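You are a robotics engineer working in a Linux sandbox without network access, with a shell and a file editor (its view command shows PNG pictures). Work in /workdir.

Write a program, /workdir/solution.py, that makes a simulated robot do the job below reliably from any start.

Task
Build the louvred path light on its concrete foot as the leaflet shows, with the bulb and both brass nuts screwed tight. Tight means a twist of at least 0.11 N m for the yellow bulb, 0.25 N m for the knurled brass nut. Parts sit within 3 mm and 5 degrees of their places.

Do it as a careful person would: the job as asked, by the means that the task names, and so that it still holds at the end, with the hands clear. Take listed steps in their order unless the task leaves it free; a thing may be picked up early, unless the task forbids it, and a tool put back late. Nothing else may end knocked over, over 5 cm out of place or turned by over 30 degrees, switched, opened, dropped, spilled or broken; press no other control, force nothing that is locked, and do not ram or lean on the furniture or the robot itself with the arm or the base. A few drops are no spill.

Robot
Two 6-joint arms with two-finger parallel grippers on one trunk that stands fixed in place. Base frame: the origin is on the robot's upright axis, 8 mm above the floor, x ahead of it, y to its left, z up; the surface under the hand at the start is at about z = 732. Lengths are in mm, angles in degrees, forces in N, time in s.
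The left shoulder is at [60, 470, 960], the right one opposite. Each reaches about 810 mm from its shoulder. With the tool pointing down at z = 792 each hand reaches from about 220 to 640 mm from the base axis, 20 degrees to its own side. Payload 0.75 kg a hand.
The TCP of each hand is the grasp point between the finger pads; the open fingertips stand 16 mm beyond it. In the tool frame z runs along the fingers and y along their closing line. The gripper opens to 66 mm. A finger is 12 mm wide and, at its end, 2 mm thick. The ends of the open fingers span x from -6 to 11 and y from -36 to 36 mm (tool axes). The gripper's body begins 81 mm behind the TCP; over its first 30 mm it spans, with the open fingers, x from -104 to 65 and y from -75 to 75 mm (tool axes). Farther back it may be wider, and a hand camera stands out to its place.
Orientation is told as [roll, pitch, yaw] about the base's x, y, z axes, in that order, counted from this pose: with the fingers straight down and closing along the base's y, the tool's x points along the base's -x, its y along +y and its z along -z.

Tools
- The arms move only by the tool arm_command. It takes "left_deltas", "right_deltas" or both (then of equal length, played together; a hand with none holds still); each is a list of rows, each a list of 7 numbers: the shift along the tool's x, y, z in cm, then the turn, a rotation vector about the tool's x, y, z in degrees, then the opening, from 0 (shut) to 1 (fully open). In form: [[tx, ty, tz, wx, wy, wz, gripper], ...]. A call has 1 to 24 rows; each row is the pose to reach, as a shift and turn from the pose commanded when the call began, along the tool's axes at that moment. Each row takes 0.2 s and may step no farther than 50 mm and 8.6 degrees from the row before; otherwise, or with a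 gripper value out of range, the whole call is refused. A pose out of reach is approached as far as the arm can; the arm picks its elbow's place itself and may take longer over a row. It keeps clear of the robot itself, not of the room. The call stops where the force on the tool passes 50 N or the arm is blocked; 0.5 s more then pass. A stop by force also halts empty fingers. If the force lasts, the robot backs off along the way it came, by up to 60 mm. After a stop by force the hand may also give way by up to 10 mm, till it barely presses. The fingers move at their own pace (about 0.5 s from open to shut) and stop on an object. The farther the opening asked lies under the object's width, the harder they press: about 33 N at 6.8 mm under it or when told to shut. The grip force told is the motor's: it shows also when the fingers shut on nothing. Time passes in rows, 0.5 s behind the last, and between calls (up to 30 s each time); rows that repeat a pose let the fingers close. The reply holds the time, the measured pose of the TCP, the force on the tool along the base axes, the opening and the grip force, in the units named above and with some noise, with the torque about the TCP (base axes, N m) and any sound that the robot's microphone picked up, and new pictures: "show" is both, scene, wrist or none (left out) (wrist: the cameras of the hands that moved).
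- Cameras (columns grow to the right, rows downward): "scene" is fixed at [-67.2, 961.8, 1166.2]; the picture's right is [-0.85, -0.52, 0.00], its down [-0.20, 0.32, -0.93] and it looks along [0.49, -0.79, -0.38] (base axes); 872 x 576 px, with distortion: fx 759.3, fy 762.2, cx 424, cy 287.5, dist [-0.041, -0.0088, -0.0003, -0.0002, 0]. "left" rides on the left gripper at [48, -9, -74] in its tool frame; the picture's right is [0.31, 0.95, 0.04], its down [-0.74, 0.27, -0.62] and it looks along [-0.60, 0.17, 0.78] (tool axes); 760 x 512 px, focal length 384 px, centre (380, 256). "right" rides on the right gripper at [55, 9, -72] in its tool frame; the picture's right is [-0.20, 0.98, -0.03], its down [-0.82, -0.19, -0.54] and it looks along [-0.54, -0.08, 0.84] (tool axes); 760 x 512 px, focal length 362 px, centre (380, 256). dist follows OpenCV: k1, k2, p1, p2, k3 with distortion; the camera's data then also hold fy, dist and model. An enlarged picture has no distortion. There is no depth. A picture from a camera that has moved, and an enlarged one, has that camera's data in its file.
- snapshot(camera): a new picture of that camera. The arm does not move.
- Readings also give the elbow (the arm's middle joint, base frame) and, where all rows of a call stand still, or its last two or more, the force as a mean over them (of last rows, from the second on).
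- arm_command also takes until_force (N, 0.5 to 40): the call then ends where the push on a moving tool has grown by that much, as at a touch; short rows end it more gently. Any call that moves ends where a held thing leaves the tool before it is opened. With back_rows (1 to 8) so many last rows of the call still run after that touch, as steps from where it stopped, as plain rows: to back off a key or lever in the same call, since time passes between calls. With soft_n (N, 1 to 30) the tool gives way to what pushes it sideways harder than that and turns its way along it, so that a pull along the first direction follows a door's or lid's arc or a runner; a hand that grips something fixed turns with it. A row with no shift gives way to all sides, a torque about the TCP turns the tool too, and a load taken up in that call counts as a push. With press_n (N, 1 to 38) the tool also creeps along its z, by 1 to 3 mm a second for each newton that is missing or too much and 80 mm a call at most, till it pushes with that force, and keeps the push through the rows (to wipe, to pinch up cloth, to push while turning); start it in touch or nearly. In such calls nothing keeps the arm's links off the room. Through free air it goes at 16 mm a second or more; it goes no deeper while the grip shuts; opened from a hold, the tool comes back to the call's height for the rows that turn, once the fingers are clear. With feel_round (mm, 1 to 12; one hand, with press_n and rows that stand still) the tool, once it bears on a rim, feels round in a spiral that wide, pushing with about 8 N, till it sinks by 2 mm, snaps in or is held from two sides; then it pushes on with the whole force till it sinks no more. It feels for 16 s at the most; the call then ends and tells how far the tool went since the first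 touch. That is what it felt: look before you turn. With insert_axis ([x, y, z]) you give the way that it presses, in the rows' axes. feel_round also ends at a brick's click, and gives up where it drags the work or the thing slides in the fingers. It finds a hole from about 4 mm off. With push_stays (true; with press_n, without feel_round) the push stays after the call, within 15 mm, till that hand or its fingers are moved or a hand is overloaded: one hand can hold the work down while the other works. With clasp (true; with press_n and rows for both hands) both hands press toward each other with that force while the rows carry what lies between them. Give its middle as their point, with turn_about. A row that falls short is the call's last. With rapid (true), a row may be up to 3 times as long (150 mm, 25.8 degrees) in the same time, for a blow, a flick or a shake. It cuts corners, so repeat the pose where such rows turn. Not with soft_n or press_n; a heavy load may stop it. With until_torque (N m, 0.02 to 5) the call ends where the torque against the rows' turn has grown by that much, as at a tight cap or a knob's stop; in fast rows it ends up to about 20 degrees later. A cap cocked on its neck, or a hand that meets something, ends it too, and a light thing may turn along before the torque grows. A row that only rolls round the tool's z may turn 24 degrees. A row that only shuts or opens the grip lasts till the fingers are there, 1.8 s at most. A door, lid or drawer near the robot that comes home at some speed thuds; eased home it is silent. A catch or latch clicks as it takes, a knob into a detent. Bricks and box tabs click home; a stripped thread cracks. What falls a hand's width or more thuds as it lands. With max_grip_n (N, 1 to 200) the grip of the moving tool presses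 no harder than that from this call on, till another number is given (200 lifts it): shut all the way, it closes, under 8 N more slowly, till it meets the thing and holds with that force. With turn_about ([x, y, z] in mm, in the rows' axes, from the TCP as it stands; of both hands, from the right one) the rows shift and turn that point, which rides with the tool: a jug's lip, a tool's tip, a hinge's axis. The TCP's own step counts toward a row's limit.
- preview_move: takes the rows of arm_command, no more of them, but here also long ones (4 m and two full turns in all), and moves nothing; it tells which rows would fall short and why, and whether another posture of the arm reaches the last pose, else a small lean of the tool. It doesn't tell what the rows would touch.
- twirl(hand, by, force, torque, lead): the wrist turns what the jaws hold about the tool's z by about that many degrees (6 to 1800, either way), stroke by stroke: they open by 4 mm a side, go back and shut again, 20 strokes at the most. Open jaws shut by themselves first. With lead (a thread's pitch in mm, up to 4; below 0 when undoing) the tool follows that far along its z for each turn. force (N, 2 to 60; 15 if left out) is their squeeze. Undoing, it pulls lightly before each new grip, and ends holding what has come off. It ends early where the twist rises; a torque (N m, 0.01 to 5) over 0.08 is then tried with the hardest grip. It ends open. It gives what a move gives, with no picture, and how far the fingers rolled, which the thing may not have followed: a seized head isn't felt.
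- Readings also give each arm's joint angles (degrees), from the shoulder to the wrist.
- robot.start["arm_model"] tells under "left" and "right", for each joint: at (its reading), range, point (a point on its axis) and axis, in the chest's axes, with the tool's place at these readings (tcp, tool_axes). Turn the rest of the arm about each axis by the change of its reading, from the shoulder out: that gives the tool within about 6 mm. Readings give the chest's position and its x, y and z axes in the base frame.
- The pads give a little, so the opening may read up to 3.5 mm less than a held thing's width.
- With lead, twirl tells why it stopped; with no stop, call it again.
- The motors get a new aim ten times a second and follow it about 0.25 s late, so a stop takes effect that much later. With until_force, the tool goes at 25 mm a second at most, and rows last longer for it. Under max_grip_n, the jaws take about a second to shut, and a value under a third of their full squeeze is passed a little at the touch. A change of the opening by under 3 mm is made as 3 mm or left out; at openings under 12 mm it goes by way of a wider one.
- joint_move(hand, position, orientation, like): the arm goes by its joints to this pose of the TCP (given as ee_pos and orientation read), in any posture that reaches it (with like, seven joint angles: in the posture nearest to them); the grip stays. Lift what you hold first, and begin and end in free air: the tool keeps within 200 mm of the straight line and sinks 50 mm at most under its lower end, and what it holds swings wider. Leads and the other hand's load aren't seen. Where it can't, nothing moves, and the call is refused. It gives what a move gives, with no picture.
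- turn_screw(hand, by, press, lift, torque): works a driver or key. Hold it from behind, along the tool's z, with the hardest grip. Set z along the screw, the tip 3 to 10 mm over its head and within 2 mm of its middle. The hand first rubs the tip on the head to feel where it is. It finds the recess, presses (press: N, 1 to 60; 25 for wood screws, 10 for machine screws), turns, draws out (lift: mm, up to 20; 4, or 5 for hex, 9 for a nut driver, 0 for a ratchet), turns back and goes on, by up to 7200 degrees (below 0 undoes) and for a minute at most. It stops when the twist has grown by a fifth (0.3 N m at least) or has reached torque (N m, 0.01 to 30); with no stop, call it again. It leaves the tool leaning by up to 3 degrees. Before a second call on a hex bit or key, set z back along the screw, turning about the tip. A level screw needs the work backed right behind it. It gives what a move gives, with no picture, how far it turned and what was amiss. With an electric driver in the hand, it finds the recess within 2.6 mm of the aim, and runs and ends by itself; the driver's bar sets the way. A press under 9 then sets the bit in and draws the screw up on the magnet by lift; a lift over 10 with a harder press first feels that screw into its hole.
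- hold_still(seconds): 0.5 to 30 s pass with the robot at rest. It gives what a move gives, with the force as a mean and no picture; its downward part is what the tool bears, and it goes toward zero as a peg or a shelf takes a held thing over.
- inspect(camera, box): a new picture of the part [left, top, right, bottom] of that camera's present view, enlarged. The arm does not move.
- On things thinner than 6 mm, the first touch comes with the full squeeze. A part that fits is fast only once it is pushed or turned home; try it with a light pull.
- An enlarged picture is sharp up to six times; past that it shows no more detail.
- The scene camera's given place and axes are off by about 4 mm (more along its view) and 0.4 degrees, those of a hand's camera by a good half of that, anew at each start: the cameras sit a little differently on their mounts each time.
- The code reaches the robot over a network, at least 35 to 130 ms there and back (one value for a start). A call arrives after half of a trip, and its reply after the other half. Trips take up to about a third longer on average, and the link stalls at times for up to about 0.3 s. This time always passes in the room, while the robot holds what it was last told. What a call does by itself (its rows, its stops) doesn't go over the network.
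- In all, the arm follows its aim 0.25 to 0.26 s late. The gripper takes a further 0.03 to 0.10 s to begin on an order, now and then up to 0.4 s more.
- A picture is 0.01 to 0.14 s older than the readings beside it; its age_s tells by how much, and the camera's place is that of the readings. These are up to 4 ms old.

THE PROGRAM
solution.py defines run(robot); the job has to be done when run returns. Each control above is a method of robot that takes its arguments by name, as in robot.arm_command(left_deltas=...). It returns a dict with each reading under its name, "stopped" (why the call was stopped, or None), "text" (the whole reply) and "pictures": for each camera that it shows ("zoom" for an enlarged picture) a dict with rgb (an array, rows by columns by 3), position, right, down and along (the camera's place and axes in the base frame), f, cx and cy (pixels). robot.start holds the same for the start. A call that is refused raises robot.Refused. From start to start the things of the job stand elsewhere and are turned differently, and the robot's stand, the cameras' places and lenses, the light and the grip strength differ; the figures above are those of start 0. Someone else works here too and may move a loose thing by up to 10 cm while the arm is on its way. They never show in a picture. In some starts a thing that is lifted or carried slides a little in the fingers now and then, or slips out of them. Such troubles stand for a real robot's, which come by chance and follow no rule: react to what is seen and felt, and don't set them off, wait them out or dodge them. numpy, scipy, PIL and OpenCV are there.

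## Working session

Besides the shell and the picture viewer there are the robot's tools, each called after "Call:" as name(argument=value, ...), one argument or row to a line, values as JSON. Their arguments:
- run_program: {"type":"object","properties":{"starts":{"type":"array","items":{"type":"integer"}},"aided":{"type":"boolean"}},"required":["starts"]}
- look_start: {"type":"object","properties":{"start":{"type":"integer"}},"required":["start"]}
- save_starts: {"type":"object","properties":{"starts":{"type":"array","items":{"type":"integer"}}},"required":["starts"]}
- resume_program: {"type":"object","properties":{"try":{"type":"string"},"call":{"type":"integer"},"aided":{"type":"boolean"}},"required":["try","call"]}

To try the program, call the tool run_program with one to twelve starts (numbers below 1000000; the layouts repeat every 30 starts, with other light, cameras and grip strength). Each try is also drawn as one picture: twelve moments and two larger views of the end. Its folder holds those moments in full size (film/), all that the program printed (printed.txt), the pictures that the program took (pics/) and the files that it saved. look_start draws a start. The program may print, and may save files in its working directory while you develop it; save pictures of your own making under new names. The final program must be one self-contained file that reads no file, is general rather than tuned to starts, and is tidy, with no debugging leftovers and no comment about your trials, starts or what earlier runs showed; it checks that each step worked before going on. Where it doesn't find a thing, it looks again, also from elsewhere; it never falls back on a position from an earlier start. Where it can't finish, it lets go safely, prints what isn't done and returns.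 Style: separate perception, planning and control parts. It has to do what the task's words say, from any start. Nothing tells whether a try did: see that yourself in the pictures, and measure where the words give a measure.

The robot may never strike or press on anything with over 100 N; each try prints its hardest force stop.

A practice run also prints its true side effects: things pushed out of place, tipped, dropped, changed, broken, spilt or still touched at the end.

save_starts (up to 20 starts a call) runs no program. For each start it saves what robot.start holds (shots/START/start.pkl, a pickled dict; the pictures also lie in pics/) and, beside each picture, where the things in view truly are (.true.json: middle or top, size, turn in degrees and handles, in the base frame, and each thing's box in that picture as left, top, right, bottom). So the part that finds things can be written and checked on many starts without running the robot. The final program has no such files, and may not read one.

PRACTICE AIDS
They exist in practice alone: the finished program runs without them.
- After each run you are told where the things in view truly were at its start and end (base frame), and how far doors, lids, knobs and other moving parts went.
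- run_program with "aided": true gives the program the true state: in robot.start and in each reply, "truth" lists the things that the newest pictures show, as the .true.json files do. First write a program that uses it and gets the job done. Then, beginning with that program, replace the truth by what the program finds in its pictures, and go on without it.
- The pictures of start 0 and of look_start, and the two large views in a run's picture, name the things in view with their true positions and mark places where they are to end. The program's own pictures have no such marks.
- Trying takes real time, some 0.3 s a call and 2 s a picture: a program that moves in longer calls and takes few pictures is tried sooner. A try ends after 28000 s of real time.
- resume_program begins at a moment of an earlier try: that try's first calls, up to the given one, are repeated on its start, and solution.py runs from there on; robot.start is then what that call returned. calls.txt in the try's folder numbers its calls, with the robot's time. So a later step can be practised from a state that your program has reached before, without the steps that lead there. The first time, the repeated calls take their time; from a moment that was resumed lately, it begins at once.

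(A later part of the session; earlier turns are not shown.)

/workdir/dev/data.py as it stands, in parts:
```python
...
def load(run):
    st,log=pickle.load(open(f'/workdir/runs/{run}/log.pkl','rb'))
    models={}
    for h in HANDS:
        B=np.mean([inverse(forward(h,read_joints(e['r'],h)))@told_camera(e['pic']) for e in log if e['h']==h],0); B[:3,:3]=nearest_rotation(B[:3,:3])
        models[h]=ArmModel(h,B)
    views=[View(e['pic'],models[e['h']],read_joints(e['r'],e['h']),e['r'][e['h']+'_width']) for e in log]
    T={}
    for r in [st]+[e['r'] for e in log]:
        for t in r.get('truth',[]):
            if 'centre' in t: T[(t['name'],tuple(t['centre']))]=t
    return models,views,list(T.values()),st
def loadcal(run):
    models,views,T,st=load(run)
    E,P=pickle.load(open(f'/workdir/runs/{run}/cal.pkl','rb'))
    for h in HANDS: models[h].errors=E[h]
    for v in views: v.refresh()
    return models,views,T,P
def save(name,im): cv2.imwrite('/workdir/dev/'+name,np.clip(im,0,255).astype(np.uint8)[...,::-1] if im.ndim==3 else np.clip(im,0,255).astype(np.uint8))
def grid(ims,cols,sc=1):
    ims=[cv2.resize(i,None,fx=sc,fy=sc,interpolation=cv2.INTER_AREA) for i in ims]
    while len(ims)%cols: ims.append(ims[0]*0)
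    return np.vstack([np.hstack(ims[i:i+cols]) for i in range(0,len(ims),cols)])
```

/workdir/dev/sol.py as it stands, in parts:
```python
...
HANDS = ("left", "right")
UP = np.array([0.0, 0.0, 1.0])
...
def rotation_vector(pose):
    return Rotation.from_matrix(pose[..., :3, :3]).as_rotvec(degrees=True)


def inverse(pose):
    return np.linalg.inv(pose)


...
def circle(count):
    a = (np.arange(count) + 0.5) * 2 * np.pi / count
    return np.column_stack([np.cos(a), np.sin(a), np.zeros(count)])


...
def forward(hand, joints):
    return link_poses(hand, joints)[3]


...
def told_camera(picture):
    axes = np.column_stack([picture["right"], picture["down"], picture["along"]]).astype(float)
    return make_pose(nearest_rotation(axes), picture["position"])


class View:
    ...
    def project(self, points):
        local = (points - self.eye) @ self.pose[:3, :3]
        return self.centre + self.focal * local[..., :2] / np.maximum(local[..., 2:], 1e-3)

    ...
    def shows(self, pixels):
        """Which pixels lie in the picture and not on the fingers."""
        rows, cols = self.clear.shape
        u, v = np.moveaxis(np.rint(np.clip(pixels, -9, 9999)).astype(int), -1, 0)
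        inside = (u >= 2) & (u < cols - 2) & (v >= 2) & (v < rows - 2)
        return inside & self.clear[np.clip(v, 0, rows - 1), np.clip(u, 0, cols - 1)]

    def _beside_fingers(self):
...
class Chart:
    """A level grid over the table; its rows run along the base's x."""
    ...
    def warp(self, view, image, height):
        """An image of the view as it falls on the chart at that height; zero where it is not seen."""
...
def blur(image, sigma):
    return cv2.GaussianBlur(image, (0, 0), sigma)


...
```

View /workdir/dev/m.png

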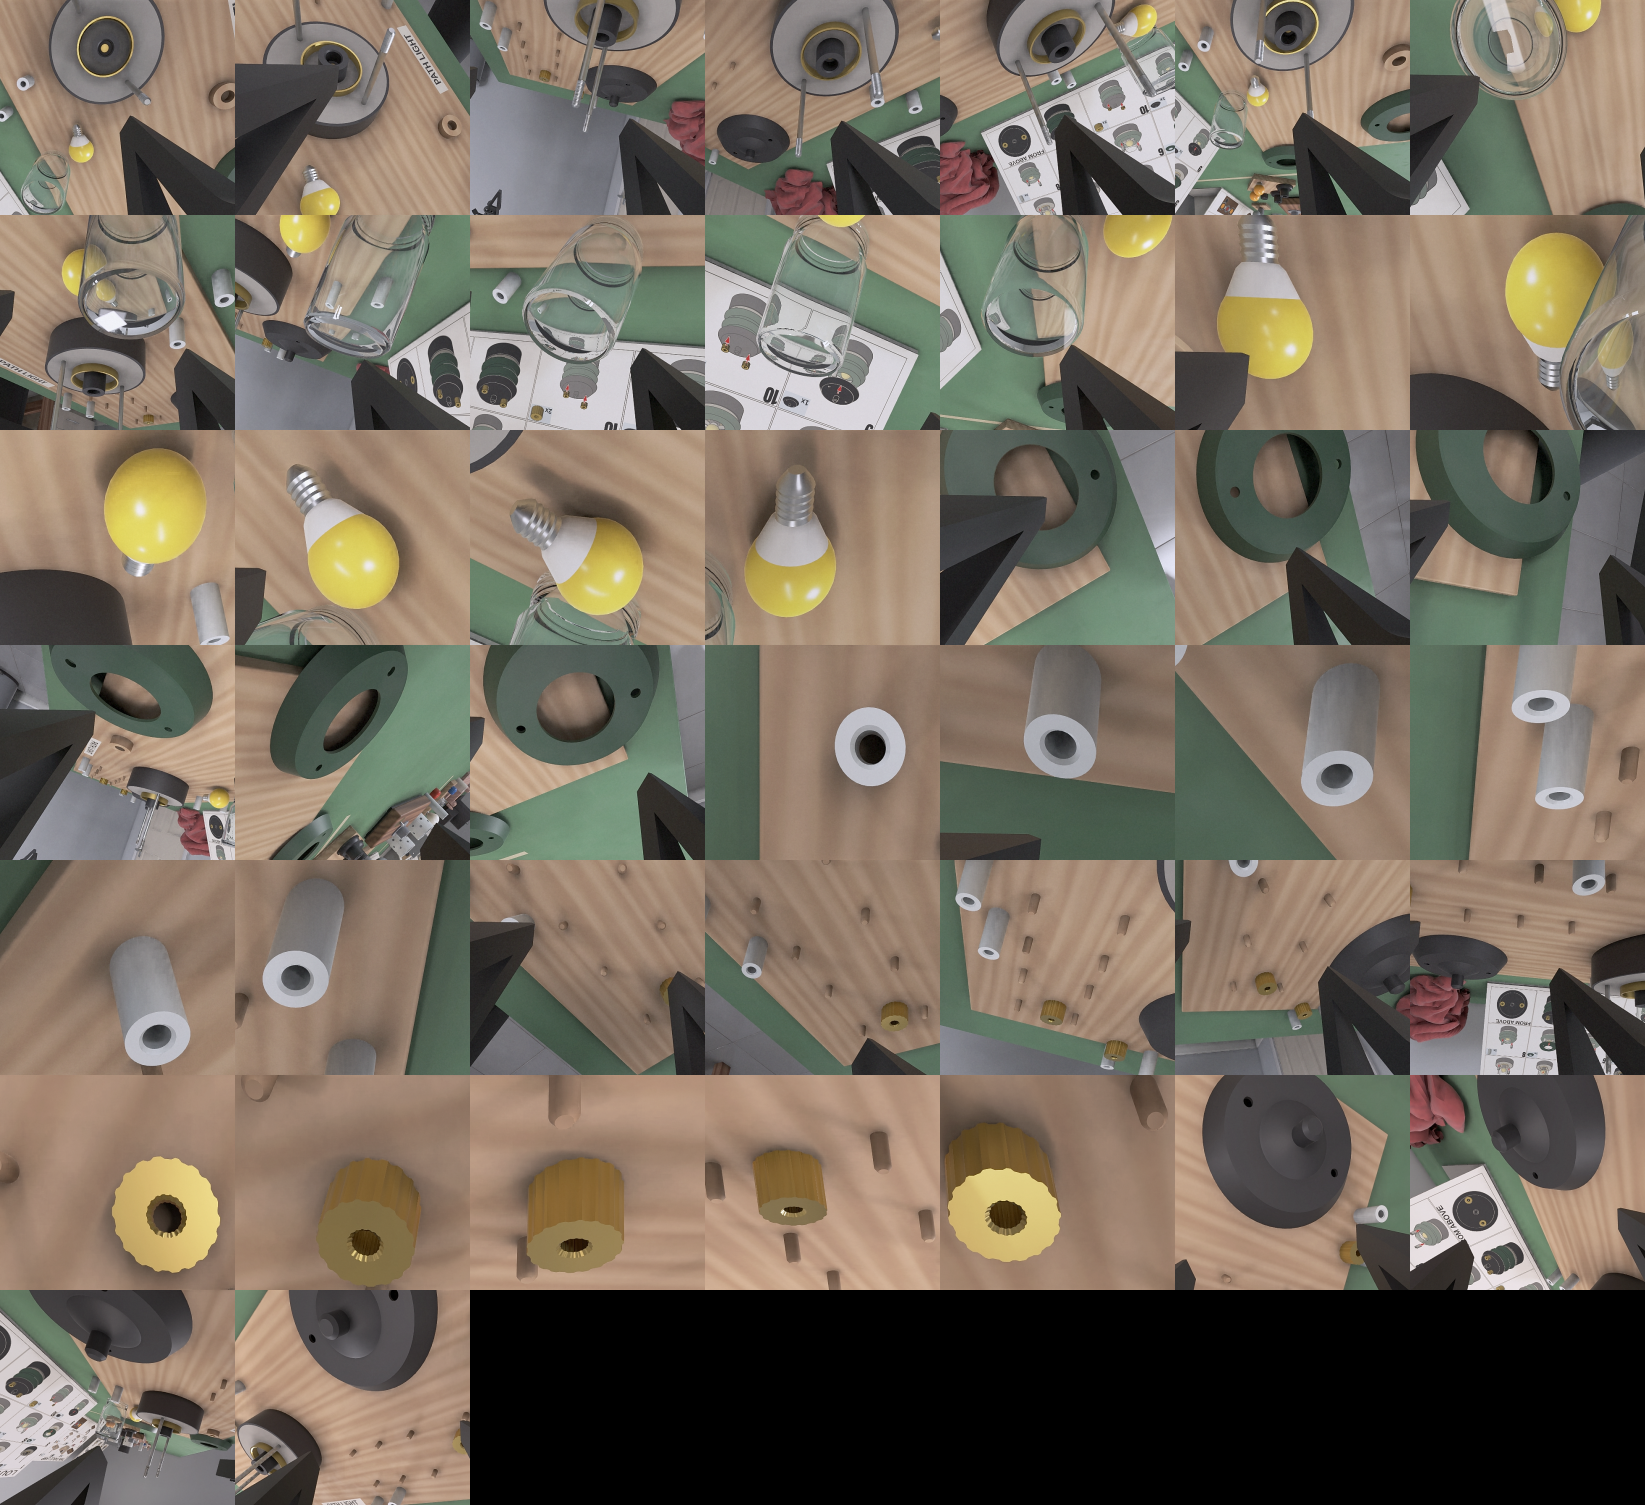

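```bash
cd /workdir/dev && cat > t.py <<'EOF'
from data import *
from scipy.optimize import minimize
def piece(rows): return np.array([(x,y,z) for z,x0,x1,y0,y1 in rows for x in (x0,x1) for y in (y0,y1)],float)
sol.FINGER_PIECES=[piece([(16.5,-3.5,9,-.3,1),(-40,-24,21,5,22)]),piece([(-38,-22,21.5,5,22),(-45,-24,27,5.5,24),(-50,-25,29,6,24.5),(-55,-26,28.5,6,24.5),(-60,-22,24,6,24.5),(-81,-20,23,6,24.5)])]
V=pickle.load(open('../runs/009_start0/views.pkl','rb'))
for v in V:
    v=v[3]; v.clear=v._beside_fingers(); im=blur(np.sqrt(v.rgb.astype(np.float32)),0.8)
    v.g=np.sqrt(sum((cv2.Sobel(im,-1,a,b)**2).sum(-1) for a,b in((0,1),(1,0))))/8
def samp(im,uv): return ndimage.map_coordinates(im,[uv[...,1],uv[...,0]],order=1)
def hough(vs,c,rz,sat=0.4):
    P=c+circle(120)*rz[...,None,:1]+UP*rz[...,None,1:]; s=0;n=0
    for v in vs:
        uv=v.project(P); ok=v.shows(uv); g=samp(v.g,uv); s=s+(ok*g/(g+sat)).sum(-1); n=n+ok.sum(-1)
    return s/np.maximum(n,1)
ims=[]; C={}
for name,c,rz0,R,H in (('foot',[466,209],[55.5,37],64,70),('jar',[572,343],[26,84],34,92),('ring',[298,431],[30,17],70,24),('hood',[566,0],[67.5,0],72,50),('tube',[360,54],[7.5,28],10,32),('nut',[433,-56],[10.3,15],13,19)):
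    vs=[v[3] for v in V if v[0]==name]; c=np.r_[c,743.8]
    best=max(((hough(vs,c+[dx,dy,0],np.array([rz0[0]+dr,rz0[1]+dz])),dx,dy,dr,dz) for dx in(-.5,0,.5) for dy in (-.5,0,.5) for dr in np.arange(-2,2.1,.5)*min(1,R/30) for dz in np.arange(-3,3.1,.75)*min(1,R/30)))
    r=minimize(lambda p:-hough(vs,c+[p[0],p[1],0],np.array(rz0)+p[2:]),best[1:],method='Nelder-Mead',options=dict(initial_simplex=np.array(best[1:])+np.vstack([np.zeros(4),.3*np.eye(4)])))
    c[:2]+=r.x[:2]; print(name,c,r.x[2:]+rz0,-r.fun); C[name]=c
    st=0.25 if R>20 else 0.1
    g=np.dstack(np.meshgrid(np.arange(0,R,st),np.arange(H,-4,-st))); h=np.vstack([hough(vs,c,x) for x in np.array_split(g,10)])
    pk=(h==ndimage.maximum_filter(h,9))&(h>0.3*h.max()); d=h-blur(h,4); o=np.argsort(-d[pk])[:12]; print(np.c_[g[pk],d[pk]][o].round(2).tolist())
    k=2 if R>20 else 1.6
    im=cv2.cvtColor(cv2.resize((255*h/h.max()).astype(np.uint8),None,fx=k,fy=k),cv2.COLOR_GRAY2RGB); s=k/st
    for x in range(0,R,10 if R>20 else 5): cv2.putText(im,'|%d'%x,(int(x*s)-1,10),0,.35,(255,255,0))
    for z in range(0,H,10 if R>20 else 5): cv2.putText(im,'_%d'%z,(0,int((H-z)*s)),0,.35,(255,255,0))
    ims.append(im)
out=np.zeros((1200,1420,3),np.uint8)
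for im,(x,y) in zip(ims,[(0,0),(520,0),(810,0),(810,240),(0,610),(200,610)]): out[y:y+im.shape[0],x:x+im.shape[1]]=im
save('m.png',out)
EOF
python3 t.py
```

```text
foot [466.85 208.4  743.8 ] [51.24 34.52] 0.3428733300583565
[[0.0, 70.0, 0.08], [0.0, -1.5, 0.07], [0.0, -3.75, 0.07], [0.0, 35.5, 0.07], [0.0, 27.5, 0.06], [0.0, 50.75, 0.06], [3.25, 60.0, 0.05], [2.5, 62.75, 0.04], [0.0, 3.5, 0.04], [0.25, 33.0, 0.04], [2.5, 69.0, 0.04], [1.5, 14.75, 0.04]]
jar [572.02 343.86 743.8 ] [27.08 84.31] 0.42327299572172616
[[0.0, 59.5, 0.15], [0.0, 79.0, 0.15], [1.0, 92.0, 0.14], [0.0, 75.5, 0.14], [0.0, 83.0, 0.13], [0.0, 28.0, 0.11], [0.0, 0.25, 0.11], [0.0, 24.0, 0.09], [0.0, 72.0, 0.09], [0.0, 55.0, 0.09], [0.0, 32.5, 0.08], [0.25, 68.75, 0.08]]
ring [297.66 430.53 743.8 ] [30.03 15.43] 0.2730178376157841
[[0.0, 14.5, 0.06], [0.0, 0.5, 0.06], [0.5, 4.75, 0.05], [60.75, 1.75, 0.05], [0.0, 17.0, 0.04], [0.0, 21.5, 0.04], [31.25, 1.75, 0.04], [65.25, 16.75, 0.03], [40.25, 22.25, 0.03], [30.75, -0.25, 0.03], [0.0, 18.5, 0.03], [18.25, 16.75, 0.03]]
hood [566.54   0.47 743.8 ] [65.59  0.67] 0.21321038638844209
[[0.0, 47.25, 0.1], [0.5, 39.5, 0.09], [0.0, 29.75, 0.08], [0.0, 2.5, 0.08], [0.0, 36.0, 0.07], [0.0, 32.75, 0.07], [56.5, 0.5, 0.05], [0.0, 17.0, 0.04], [18.5, 17.25, 0.04], [67.75, 16.0, 0.03], [5.25, 41.25, 0.03], [0.0, 25.75, 0.03]]
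tube [360.69  53.69 743.8 ] [ 7.65 27.7 ] 0.2040263917711046
[[0.0, 3.3, 0.08], [0.0, 24.1, 0.08], [0.0, -1.1, 0.07], [0.0, 30.6, 0.07], [8.2, 12.8, 0.07], [0.0, 6.2, 0.07], [0.0, -0.0, 0.07], [0.0, 19.4, 0.07], [3.6, 11.8, 0.07], [0.0, 17.1, 0.06], [0.0, 9.0, 0.05], [0.0, 0.7, 0.04]]
nut [433.78 -56.61 743.8 ] [10.45 16.64] 0.18572265625
[[0.0, 18.4, 0.14], [0.0, 9.4, 0.14], [0.0, 10.3, 0.12], [0.0, 8.3, 0.1], [0.0, 11.0, 0.08], [0.0, 15.5, 0.07], [0.4, 14.7, 0.06], [0.1, 0.6, 0.05], [0.0, 12.1, 0.05], [0.3, 13.7, 0.05], [0.0, 17.0, 0.04], [0.0, -0.4, 0.04]]
```

View /workdir/dev/m.png

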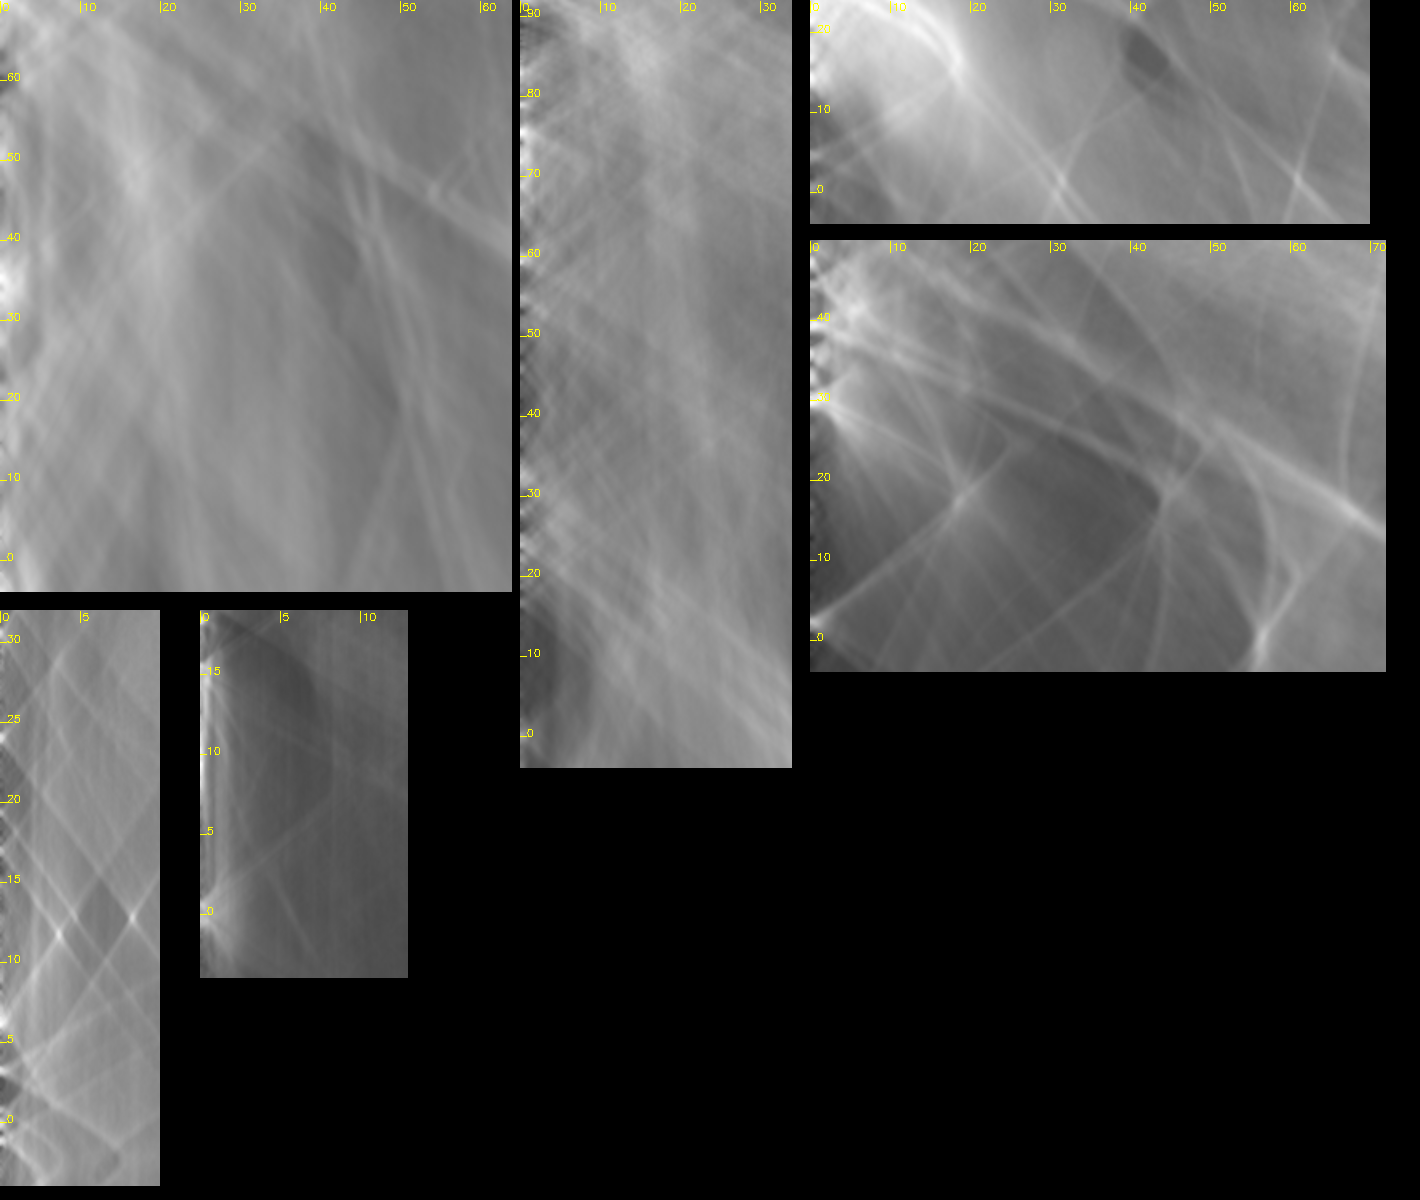

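```bash
cd /workdir/dev && ls ../runs/009_start0/pics | head -12; cat ../runs/009_start0/pics/000_left.json; echo; f=$(ls ../runs/009_start0/pics/*zoom.json | sed -n 25p); cat $f; cat > t2.py <<'EOF'
from data import *
sol.FINGER_PIECES=[]
V=pickle.load(open('../runs/009_start0/views.pkl','rb'))
for v,f in list(zip(V,sorted(glob.glob('../runs/009_start0/pics/*zoom.json'))))[20:30]:
    j=json.load(open(f)); v=v[3]
    D=inverse(forward(v.model.hand,v.readings)@v.model.bracket)@told_camera(j); print(D[:3,3],rotation_vector(D),j['f'],j['cx'],j['cy'])
EOF
python3 t2.py
```

```text
000_left.json
000_left.png
000_right.json
000_right.png
000_scene.json
000_scene.png
006_zoom.json
006_zoom.png
008_zoom.json
008_zoom.png
011_zoom.json
011_zoom.png
{"position": [298.2, 225.6, 1091.2], "right": [-0.3122, 0.9497, -0.0257], "down": [0.741, 0.2603, 0.619], "along": [0.5946, 0.1742, -0.7849], "f": 384.1, "cx": 380.0, "cy": 256.0, "age_s": 0.022}
{"position": [369.6, 56.4, 918.4], "right": [0.9687, 0.2464, 0.0272], "down": [0.2159, -0.8926, 0.396], "along": [0.1219, -0.3777, -0.9179], "f": 1445.1, "cx": 586.9, "cy": 963.2, "age_s": 0.035}[0.02 0.33 0.06] [-0.12  0.06 -0.04] 581.5 396.7 387.6
[ 0.04  0.19 -0.06] [-0.05  0.03 -0.14] 541.6 514.7 361.0
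[-0.14 -0.14  0.25] [-0.01 -0.02  0.06] 829.3 321.7 552.7
[-0.02  0.21  0.21] [-0.04  0.01 -0.  ] 594.5 340.5 396.3
[-0.25  0.27  0.32] [-0.04 -0.04 -0.05] 1445.1 586.9 963.2
[-0.35  0.04  0.19] [-0.13 -0.   -0.1 ] 1872.9 987.1 1160.5
[ 0.01 -0.17  0.21] [-0.08 -0.04 -0.15] 1920.4 -185.0 1136.0
[0.15 0.08 0.15] [-0.05 -0.09 -0.12] 1920.4 -270.0 1101.0
[ 0.07 -0.33  0.13] [-0.04 -0.09 -0.1 ] 1467.6 315.0 947.6
[ 0.21 -0.59  0.63] [-0.09  0.12 -0.02] 1213.9 -43.5 809.1
```

```bash
cd /workdir/dev && cat > t2.py <<'EOF'
from data import *
sol.FINGER_PIECES=[]
V=pickle.load(open('../runs/009_start0/views.pkl','rb'))
ims=[]
for v in V[24:30]:
    v=v[3]; im=v.rgb.copy()
    for z in (0,28):
        for u in v.project(np.array([360,54,743.8+z])+7.5*circle(40)): cv2.circle(im,tuple(u.round().astype(int).tolist()),2,(255,0,0),-1)
    ims.append(im); print(v.eye,v.model.errors[:6])
save('m.png',grid(ims,3,0.5))
EOF
python3 t2.py
```

```text
[374.27  52.93 916.83] [-0.14  0.27 -0.4  -0.1  -2.4   0.15]
[483.49  55.56 935.74] [-0.14  0.27 -0.4  -0.1  -2.4   0.15]
[429.39 174.47 924.68] [-0.14  0.27 -0.4  -0.1  -2.4   0.15]
[312.41 314.48 908.73] [-0.14  0.27 -0.4  -0.1  -2.4   0.15]
[282.25  94.91 885.24] [-0.14  0.27 -0.4  -0.1  -2.4   0.15]
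[361.94 -25.47 876.77] [-0.14  0.27 -0.4  -0.1  -2.4   0.15]
```

View /workdir/dev/m.png

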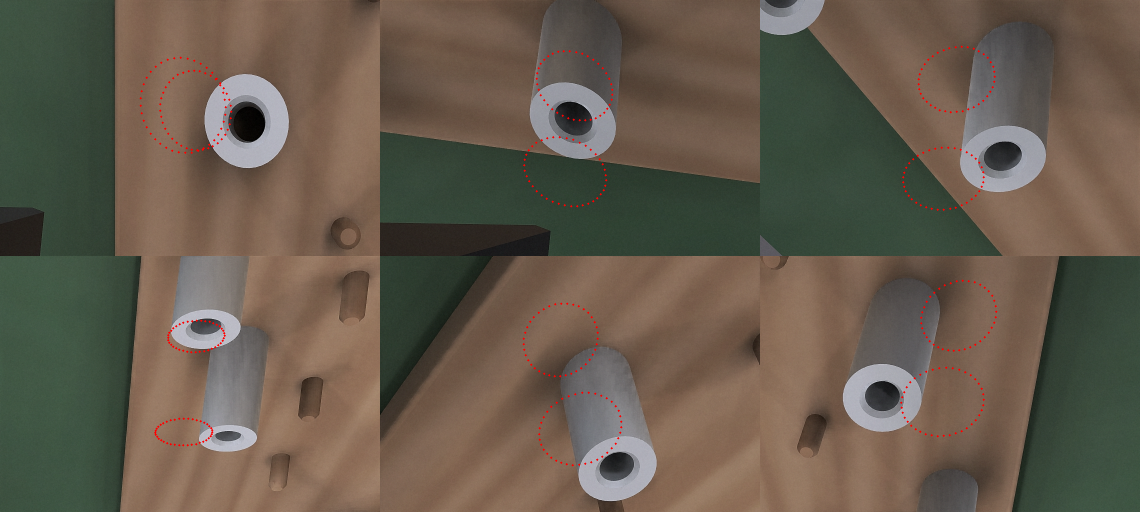

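```bash
cd /workdir/dev && cat > t2.py <<'EOF'
from data import *
sol.FINGER_PIECES=[]
for run in ('007_start0','008_start0'):
    E,P=pickle.load(open(f'/workdir/runs/{run}/cal.pkl','rb')); print(E['left'],'\n',E['right'],P[0],len(P[1]))
    models,views,T,P=loadcal(run)
    ch=Chart(1); ims=[]
    for h in HANDS:
        L=np.array([ch.warp(v,v.rgb*(v.rgb.max(-1,keepdims=True)>60),P[0]) for v in views if v.model.hand==h]).astype(np.float32); L[L.max(-1)==0]=np.nan
        im=np.nan_to_num(np.nanmedian(L,0)).astype(np.uint8)
        for t in T: cv2.circle(im,(int(t['centre'][1]+440),int(t['centre'][0]-170)),int(t['size'][0]/2),(255,0,0))
        ims.append(im[50:520,200:1000])
    save('m.png' if run[2]=='7' else 'm2.png',np.hstack(ims))
cv2.imwrite('m.png',np.vstack([cv2.imread('m.png'),cv2.imread('m2.png')]))
EOF
python3 t2.py 2>&1 | grep -v Warn
```

```text
  im=np.nan_to_num(np.nanmedian(L,0)).astype(np.uint8)
[-0.11  0.09 -0.29 -0.09 -2.37  0.14  0.    0.   -0.03 -0.07  0.38  0.47 -0.57  0.04 -0.13 -0.12 -0.  ] 
 [ 1.04 -0.   -0.64 -2.54 -3.1   6.38 -0.    0.11  0.23 -0.01  0.73 -2.58  0.65  0.23 -0.02 -0.01  0.  ] 744.2986320268275 360
Traceback (most recent call last):
  File "/workdir/dev/t2.py", line 10, in <module>
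    for t in T: cv2.circle(im,(int(t['centre'][1]+440),int(t['centre'][0]-170)),int(t['size'][0]/2),(255,0,0))
                                                                                    ~^^^^^^^^
KeyError: 'size'
```

View /workdir/dev/m.png

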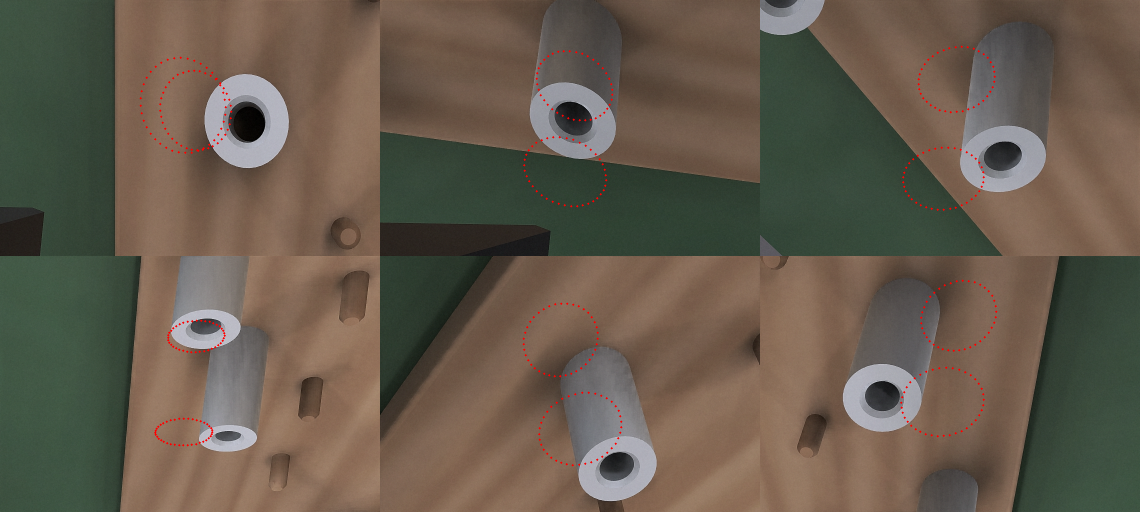

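```bash
cd /workdir/dev && sed -i "s/if 'centre' in t:/if 'size' in t:/" data.py && python3 t2.py 2>&1 | grep -v -e Warn -e nanmed
```

```text
[-0.11  0.09 -0.29 -0.09 -2.37  0.14  0.    0.   -0.03 -0.07  0.38  0.47 -0.57  0.04 -0.13 -0.12 -0.  ] 
 [ 1.04 -0.   -0.64 -2.54 -3.1   6.38 -0.    0.11  0.23 -0.01  0.73 -2.58  0.65  0.23 -0.02 -0.01  0.  ] 744.2986320268275 360
[-0.14  0.27 -0.4  -0.1  -2.4   0.15 -0.02  0.03 -0.05 -0.13  0.15  0.66 -0.46  0.06 -0.12 -0.1  -0.  ] 
 [ 1.08  0.37 -0.42 -2.63 -3.01  6.42 -0.02 -0.01  0.21 -0.11  0.91 -2.75  0.95  0.14 -0.04 -0.02 -0.  ] 743.8180627918819 462
```

View /workdir/dev/m.png

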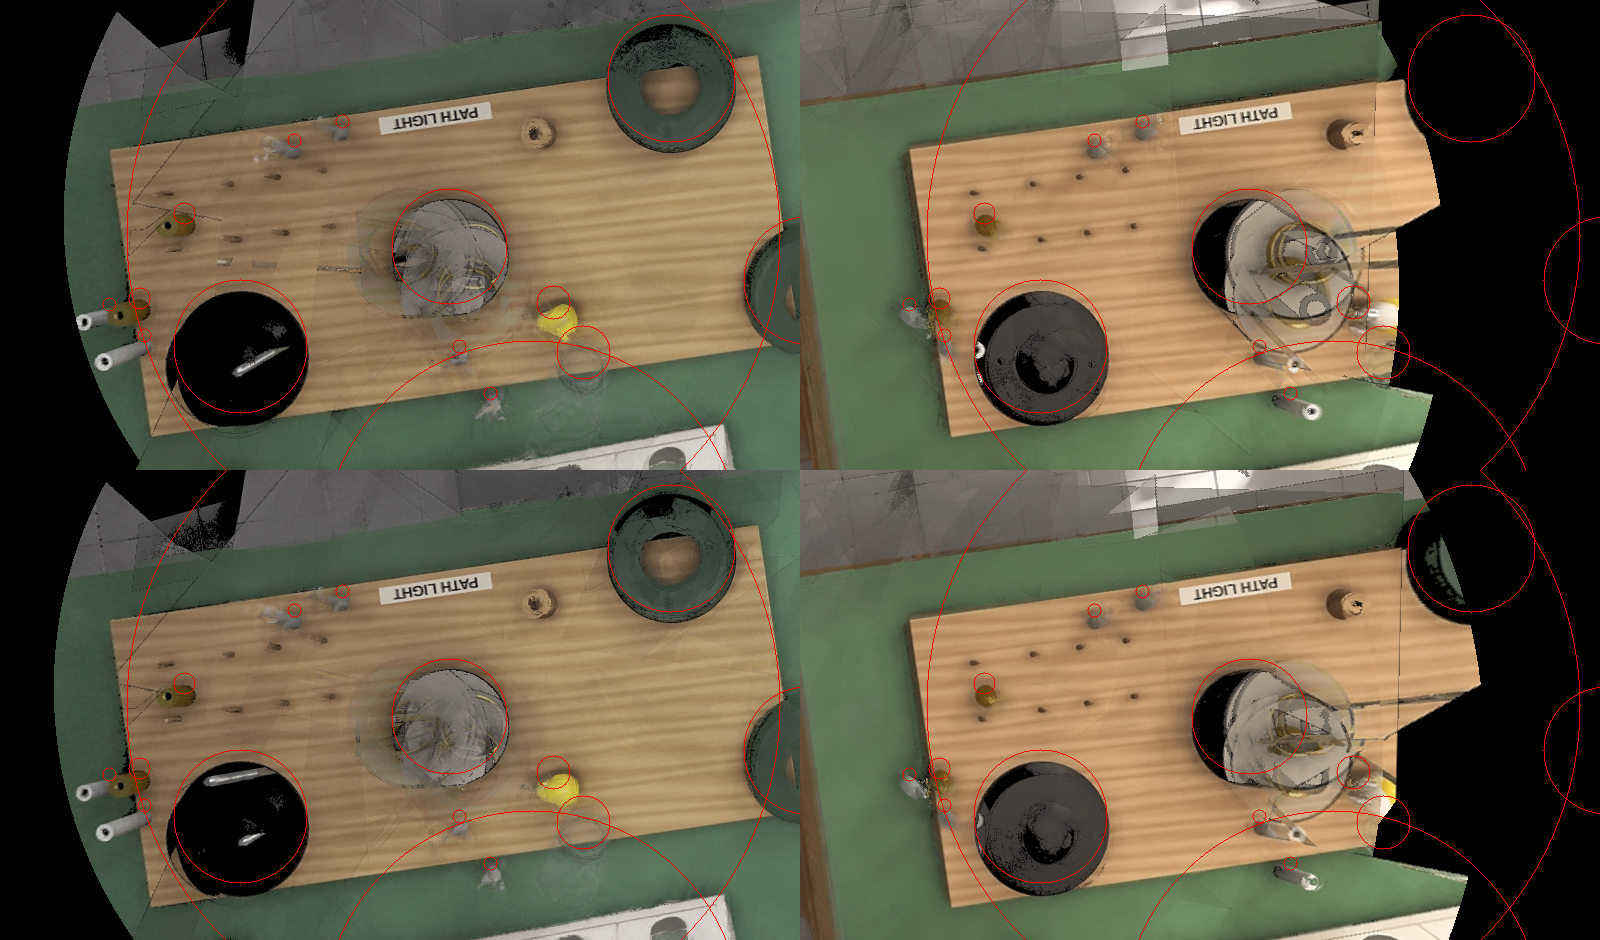

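```bash
cd /workdir/dev && sed -i "s/c=np.r_\[c,743.8\]/c=np.r_[c,743.8]+[11,0.5,0]/; s/for dx in(-.5,0,.5) for dy in (-.5,0,.5)/for dx in(-1.4,-.7,0,.7,1.4) for dy in (-1.4,-.7,0,.7,1.4)/; s/&(h>0.3\*h.max())/\&(g[...,0]>2)/" t.py && python3 t.py
```

```text
foot [476.97 210.3  743.8 ] [55.76 37.85] 0.8356404146488182
[[55.75, 37.75, 0.24], [58.5, 37.75, 0.18], [6.75, 59.25, 0.17], [13.25, 60.25, 0.16], [27.75, 47.25, 0.11], [13.25, 38.0, 0.11], [26.25, 47.25, 0.1], [4.0, 45.5, 0.08], [26.75, 35.75, 0.06], [3.75, 53.5, 0.06], [3.5, 56.75, 0.05], [4.0, 65.75, 0.05]]
jar [582.24 344.37 743.8 ] [24.31 86.81] 0.7603169218980457
[[24.25, 86.75, 0.21], [24.25, 83.5, 0.1], [26.75, 84.75, 0.1], [23.25, 85.25, 0.1], [27.25, 0.0, 0.08], [12.25, 51.0, 0.07], [21.25, 5.25, 0.07], [22.0, 7.75, 0.07], [11.0, 74.75, 0.06], [15.25, 13.75, 0.06], [20.5, 9.25, 0.06], [18.75, 83.0, 0.06]]
ring [308.04 430.96 743.8 ] [28.55 16.82] 0.7263873916074454
[[28.5, 16.75, 0.27], [55.5, 16.75, 0.26], [64.75, -0.25, 0.18], [60.75, 11.5, 0.05], [31.5, -2.75, 0.04], [30.75, 1.75, 0.04], [59.75, 14.75, 0.04], [57.0, 23.25, 0.04], [31.0, -0.5, 0.04], [65.75, 6.5, 0.04], [27.5, 23.0, 0.03], [58.25, 18.75, 0.03]]
hood [578.06   0.98 743.8 ] [67.53  0.31] 0.5499380444723462
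[[55.5, 17.25, 0.26], [5.75, 45.5, 0.2], [67.5, 0.25, 0.18], [29.5, 17.5, 0.18], [8.5, 42.75, 0.16], [8.5, 27.75, 0.13], [4.0, 36.0, 0.05], [5.25, 37.75, 0.05], [6.25, 23.75, 0.04], [3.75, 20.0, 0.04], [45.75, 27.5, 0.04], [8.5, 33.25, 0.04]]
tube [371.53  53.84 743.8 ] [ 7.51 28.64] 0.6289513481987847
[[7.5, 28.6, 0.27], [3.3, 27.7, 0.26], [4.2, 28.8, 0.13], [2.9, 30.5, 0.05], [5.6, 31.1, 0.05], [2.3, 31.3, 0.04], [7.9, 1.2, 0.04], [3.0, 23.0, 0.04], [6.0, 26.2, 0.04], [7.7, 15.0, 0.04], [7.5, 20.6, 0.03], [7.6, 16.4, 0.03]]
nut [444.69 -55.13 743.8 ] [10.83 15.23] 0.414715576171875
[[3.9, 15.2, 0.12], [10.8, 15.2, 0.1], [3.2, 13.7, 0.09], [2.7, 14.6, 0.08], [4.1, 12.4, 0.07], [4.2, 8.7, 0.07], [4.4, 3.9, 0.07], [4.3, 5.0, 0.07], [4.3, 6.0, 0.07], [4.3, 7.5, 0.07], [3.9, 18.0, 0.06], [4.5, -0.6, 0.05]]
```

View /workdir/dev/m.png

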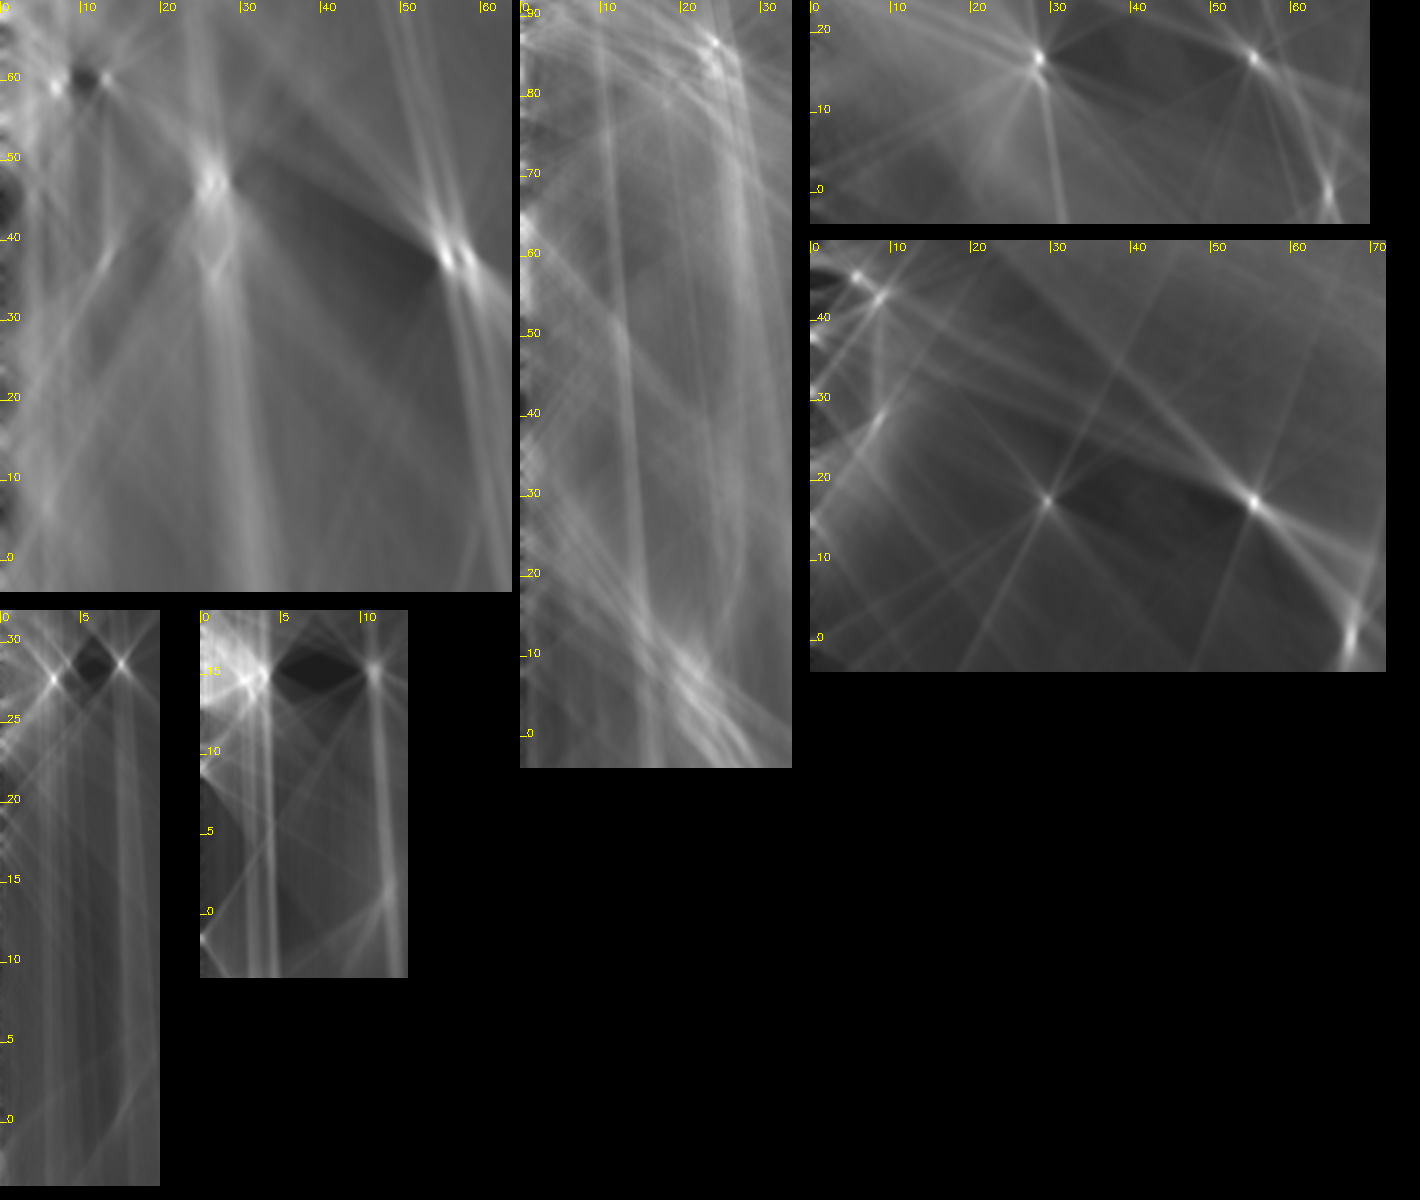

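```bash
cd /workdir/dev && cat > t2.py <<'EOF'
import json,glob
for s in range(20):
    T={}
    for f in glob.glob(f'../shots/{s}/pics/*.true.json'):
        for t in json.load(open(f))['things']:
            if 'size' in t: T[(t['name'],tuple(t['centre']))]=t
    o=[]
    for n in ('concrete','tinted','louvre','lamp hood','spacer','knurled','yellow bulb','light board'):
        L=[t for t in T.values() if n in t['name']]
        o.append('x'.join(str(int(v)) for v in L[0]['size']) if L else '-')
    f=[t for t in T.values() if 'concrete' in t['name']][0]; b=[t for t in T.values() if 'yellow bulb' in t['name']]
    print(s,*o,f['centre'],f['yaw'],[(t['tilt'],t['foot_top_z']) for t in b])
EOF
python3 t2.py
```

```text
0 117x117x137 54x53x86 129x129x17 135x135x45 15x15x28 22x20x15 34x34x54 655x290x23 [466.0, 209.0, 812.0] -68.0 [(90, [744.0, 777.0])]
1 122x122x143 56x55x90 134x134x18 140x140x47 16x16x29 22x21x16 35x35x56 681x302x24 [520.0, 225.0, 820.0] -86.0 [(90, [741.0, 791.0])]
2 118x118x139 55x54x87 131x131x17 136x136x45 15x15x28 22x21x15 34x34x55 662x293x24 [502.0, 60.0, 820.0] -102.0 [(90, [751.0, 785.0])]
3 116x116x136 54x52x85 128x128x17 134x134x44 15x15x28 21x20x15 33x33x54 649x287x23 [473.0, 41.0, 823.0] -109.0 [(90, [755.0, 788.0])]
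4 122x122x143 57x55x90 135x135x18 140x140x47 16x16x29 22x21x16 35x35x57 682x302x24 [415.0, 195.0, 816.0] -91.0 [(78, [722.0, 774.0])]
5 122x122x143 56x55x90 134x134x18 140x140x47 16x16x29 22x21x16 35x35x56 681x302x24 [489.0, 163.0, 822.0] -77.0 [(90, [751.0, 786.0])]
6 122x122x143 56x55x89 134x134x18 140x140x47 16x16x29 22x21x16 35x35x56 681x302x24 [438.0, 216.0, 832.0] -61.0 [(0, [760.0, 817.0])]
7 122x122x144 57x55x90 135x135x18 141x141x47 16x16x29 23x21x16 35x35x57 686x304x24 [541.0, 142.0, 815.0] -85.0 [(71, [729.0, 787.0])]
8 121x121x142 56x55x89 134x134x17 140x140x47 16x16x29 22x21x16 35x35x56 679x301x24 [450.0, 107.0, 817.0] -97.0 [(71, [734.0, 786.0])]
9 119x119x139 55x54x87 131x131x17 137x137x46 15x15x28 22x21x15 34x34x55 664x294x24 [417.0, 245.0, 814.0] -71.0 [(90, [744.0, 778.0])]
10 116x116x136 54x52x85 128x128x17 133x133x44 15x15x28 21x20x15 33x33x54 648x287x23 [481.0, 217.0, 812.0] -105.0 [(90, [737.0, 784.0])]
11 124x124x145 57x56x91 136x136x18 142x142x47 16x16x30 23x22x16 36x36x57 692x306x25 [460.0, 209.0, 815.0] -81.0 [(71, [728.0, 786.0])]
12 117x117x137 54x53x86 129x129x17 135x135x45 15x15x28 22x21x15 34x34x54 656x290x23 [599.0, 106.0, 817.0] 78.0 [(90, [750.0, 784.0])]
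13 120x120x141 56x54x88 133x133x17 138x138x46 15x15x29 22x21x15 35x35x56 673x298x24 [472.0, 186.0, 820.0] -70.0 [(90, [749.0, 784.0])]
14 116x116x136 54x52x85 128x128x17 134x134x45 15x15x28 21x20x15 33x33x54 649x287x23 [459.0, 124.0, 823.0] -82.0 [(90, [755.0, 788.0])]
15 117x117x137 54x53x86 129x129x17 135x135x45 15x15x28 21x20x15 34x34x54 - [438.0, -48.0, 823.0] -85.0 [(90, [754.0, 788.0])]
16 117x117x137 54x53x86 129x129x17 135x135x45 15x15x28 22x20x15 34x34x54 656x290x23 [532.0, 203.0, 826.0] -89.0 [(90, [757.0, 791.0])]
17 118x118x138 55x53x87 130x130x17 136x136x45 15x15x28 22x21x15 34x34x55 659x292x24 [510.0, 232.0, 813.0] -171.0 [(0, [744.0, 799.0])]
18 121x121x142 56x55x89 134x134x17 139x139x46 15x15x29 22x21x15 35x35x56 677x300x24 [488.0, 31.0, 815.0] -69.0 [(93, [743.0, 781.0])]
19 120x120x141 56x54x89 133x133x17 139x139x46 15x15x29 22x21x15 35x35x56 674x298x24 [640.0, 231.0, 831.0] 21.0 [(90, [760.0, 795.0])]
```

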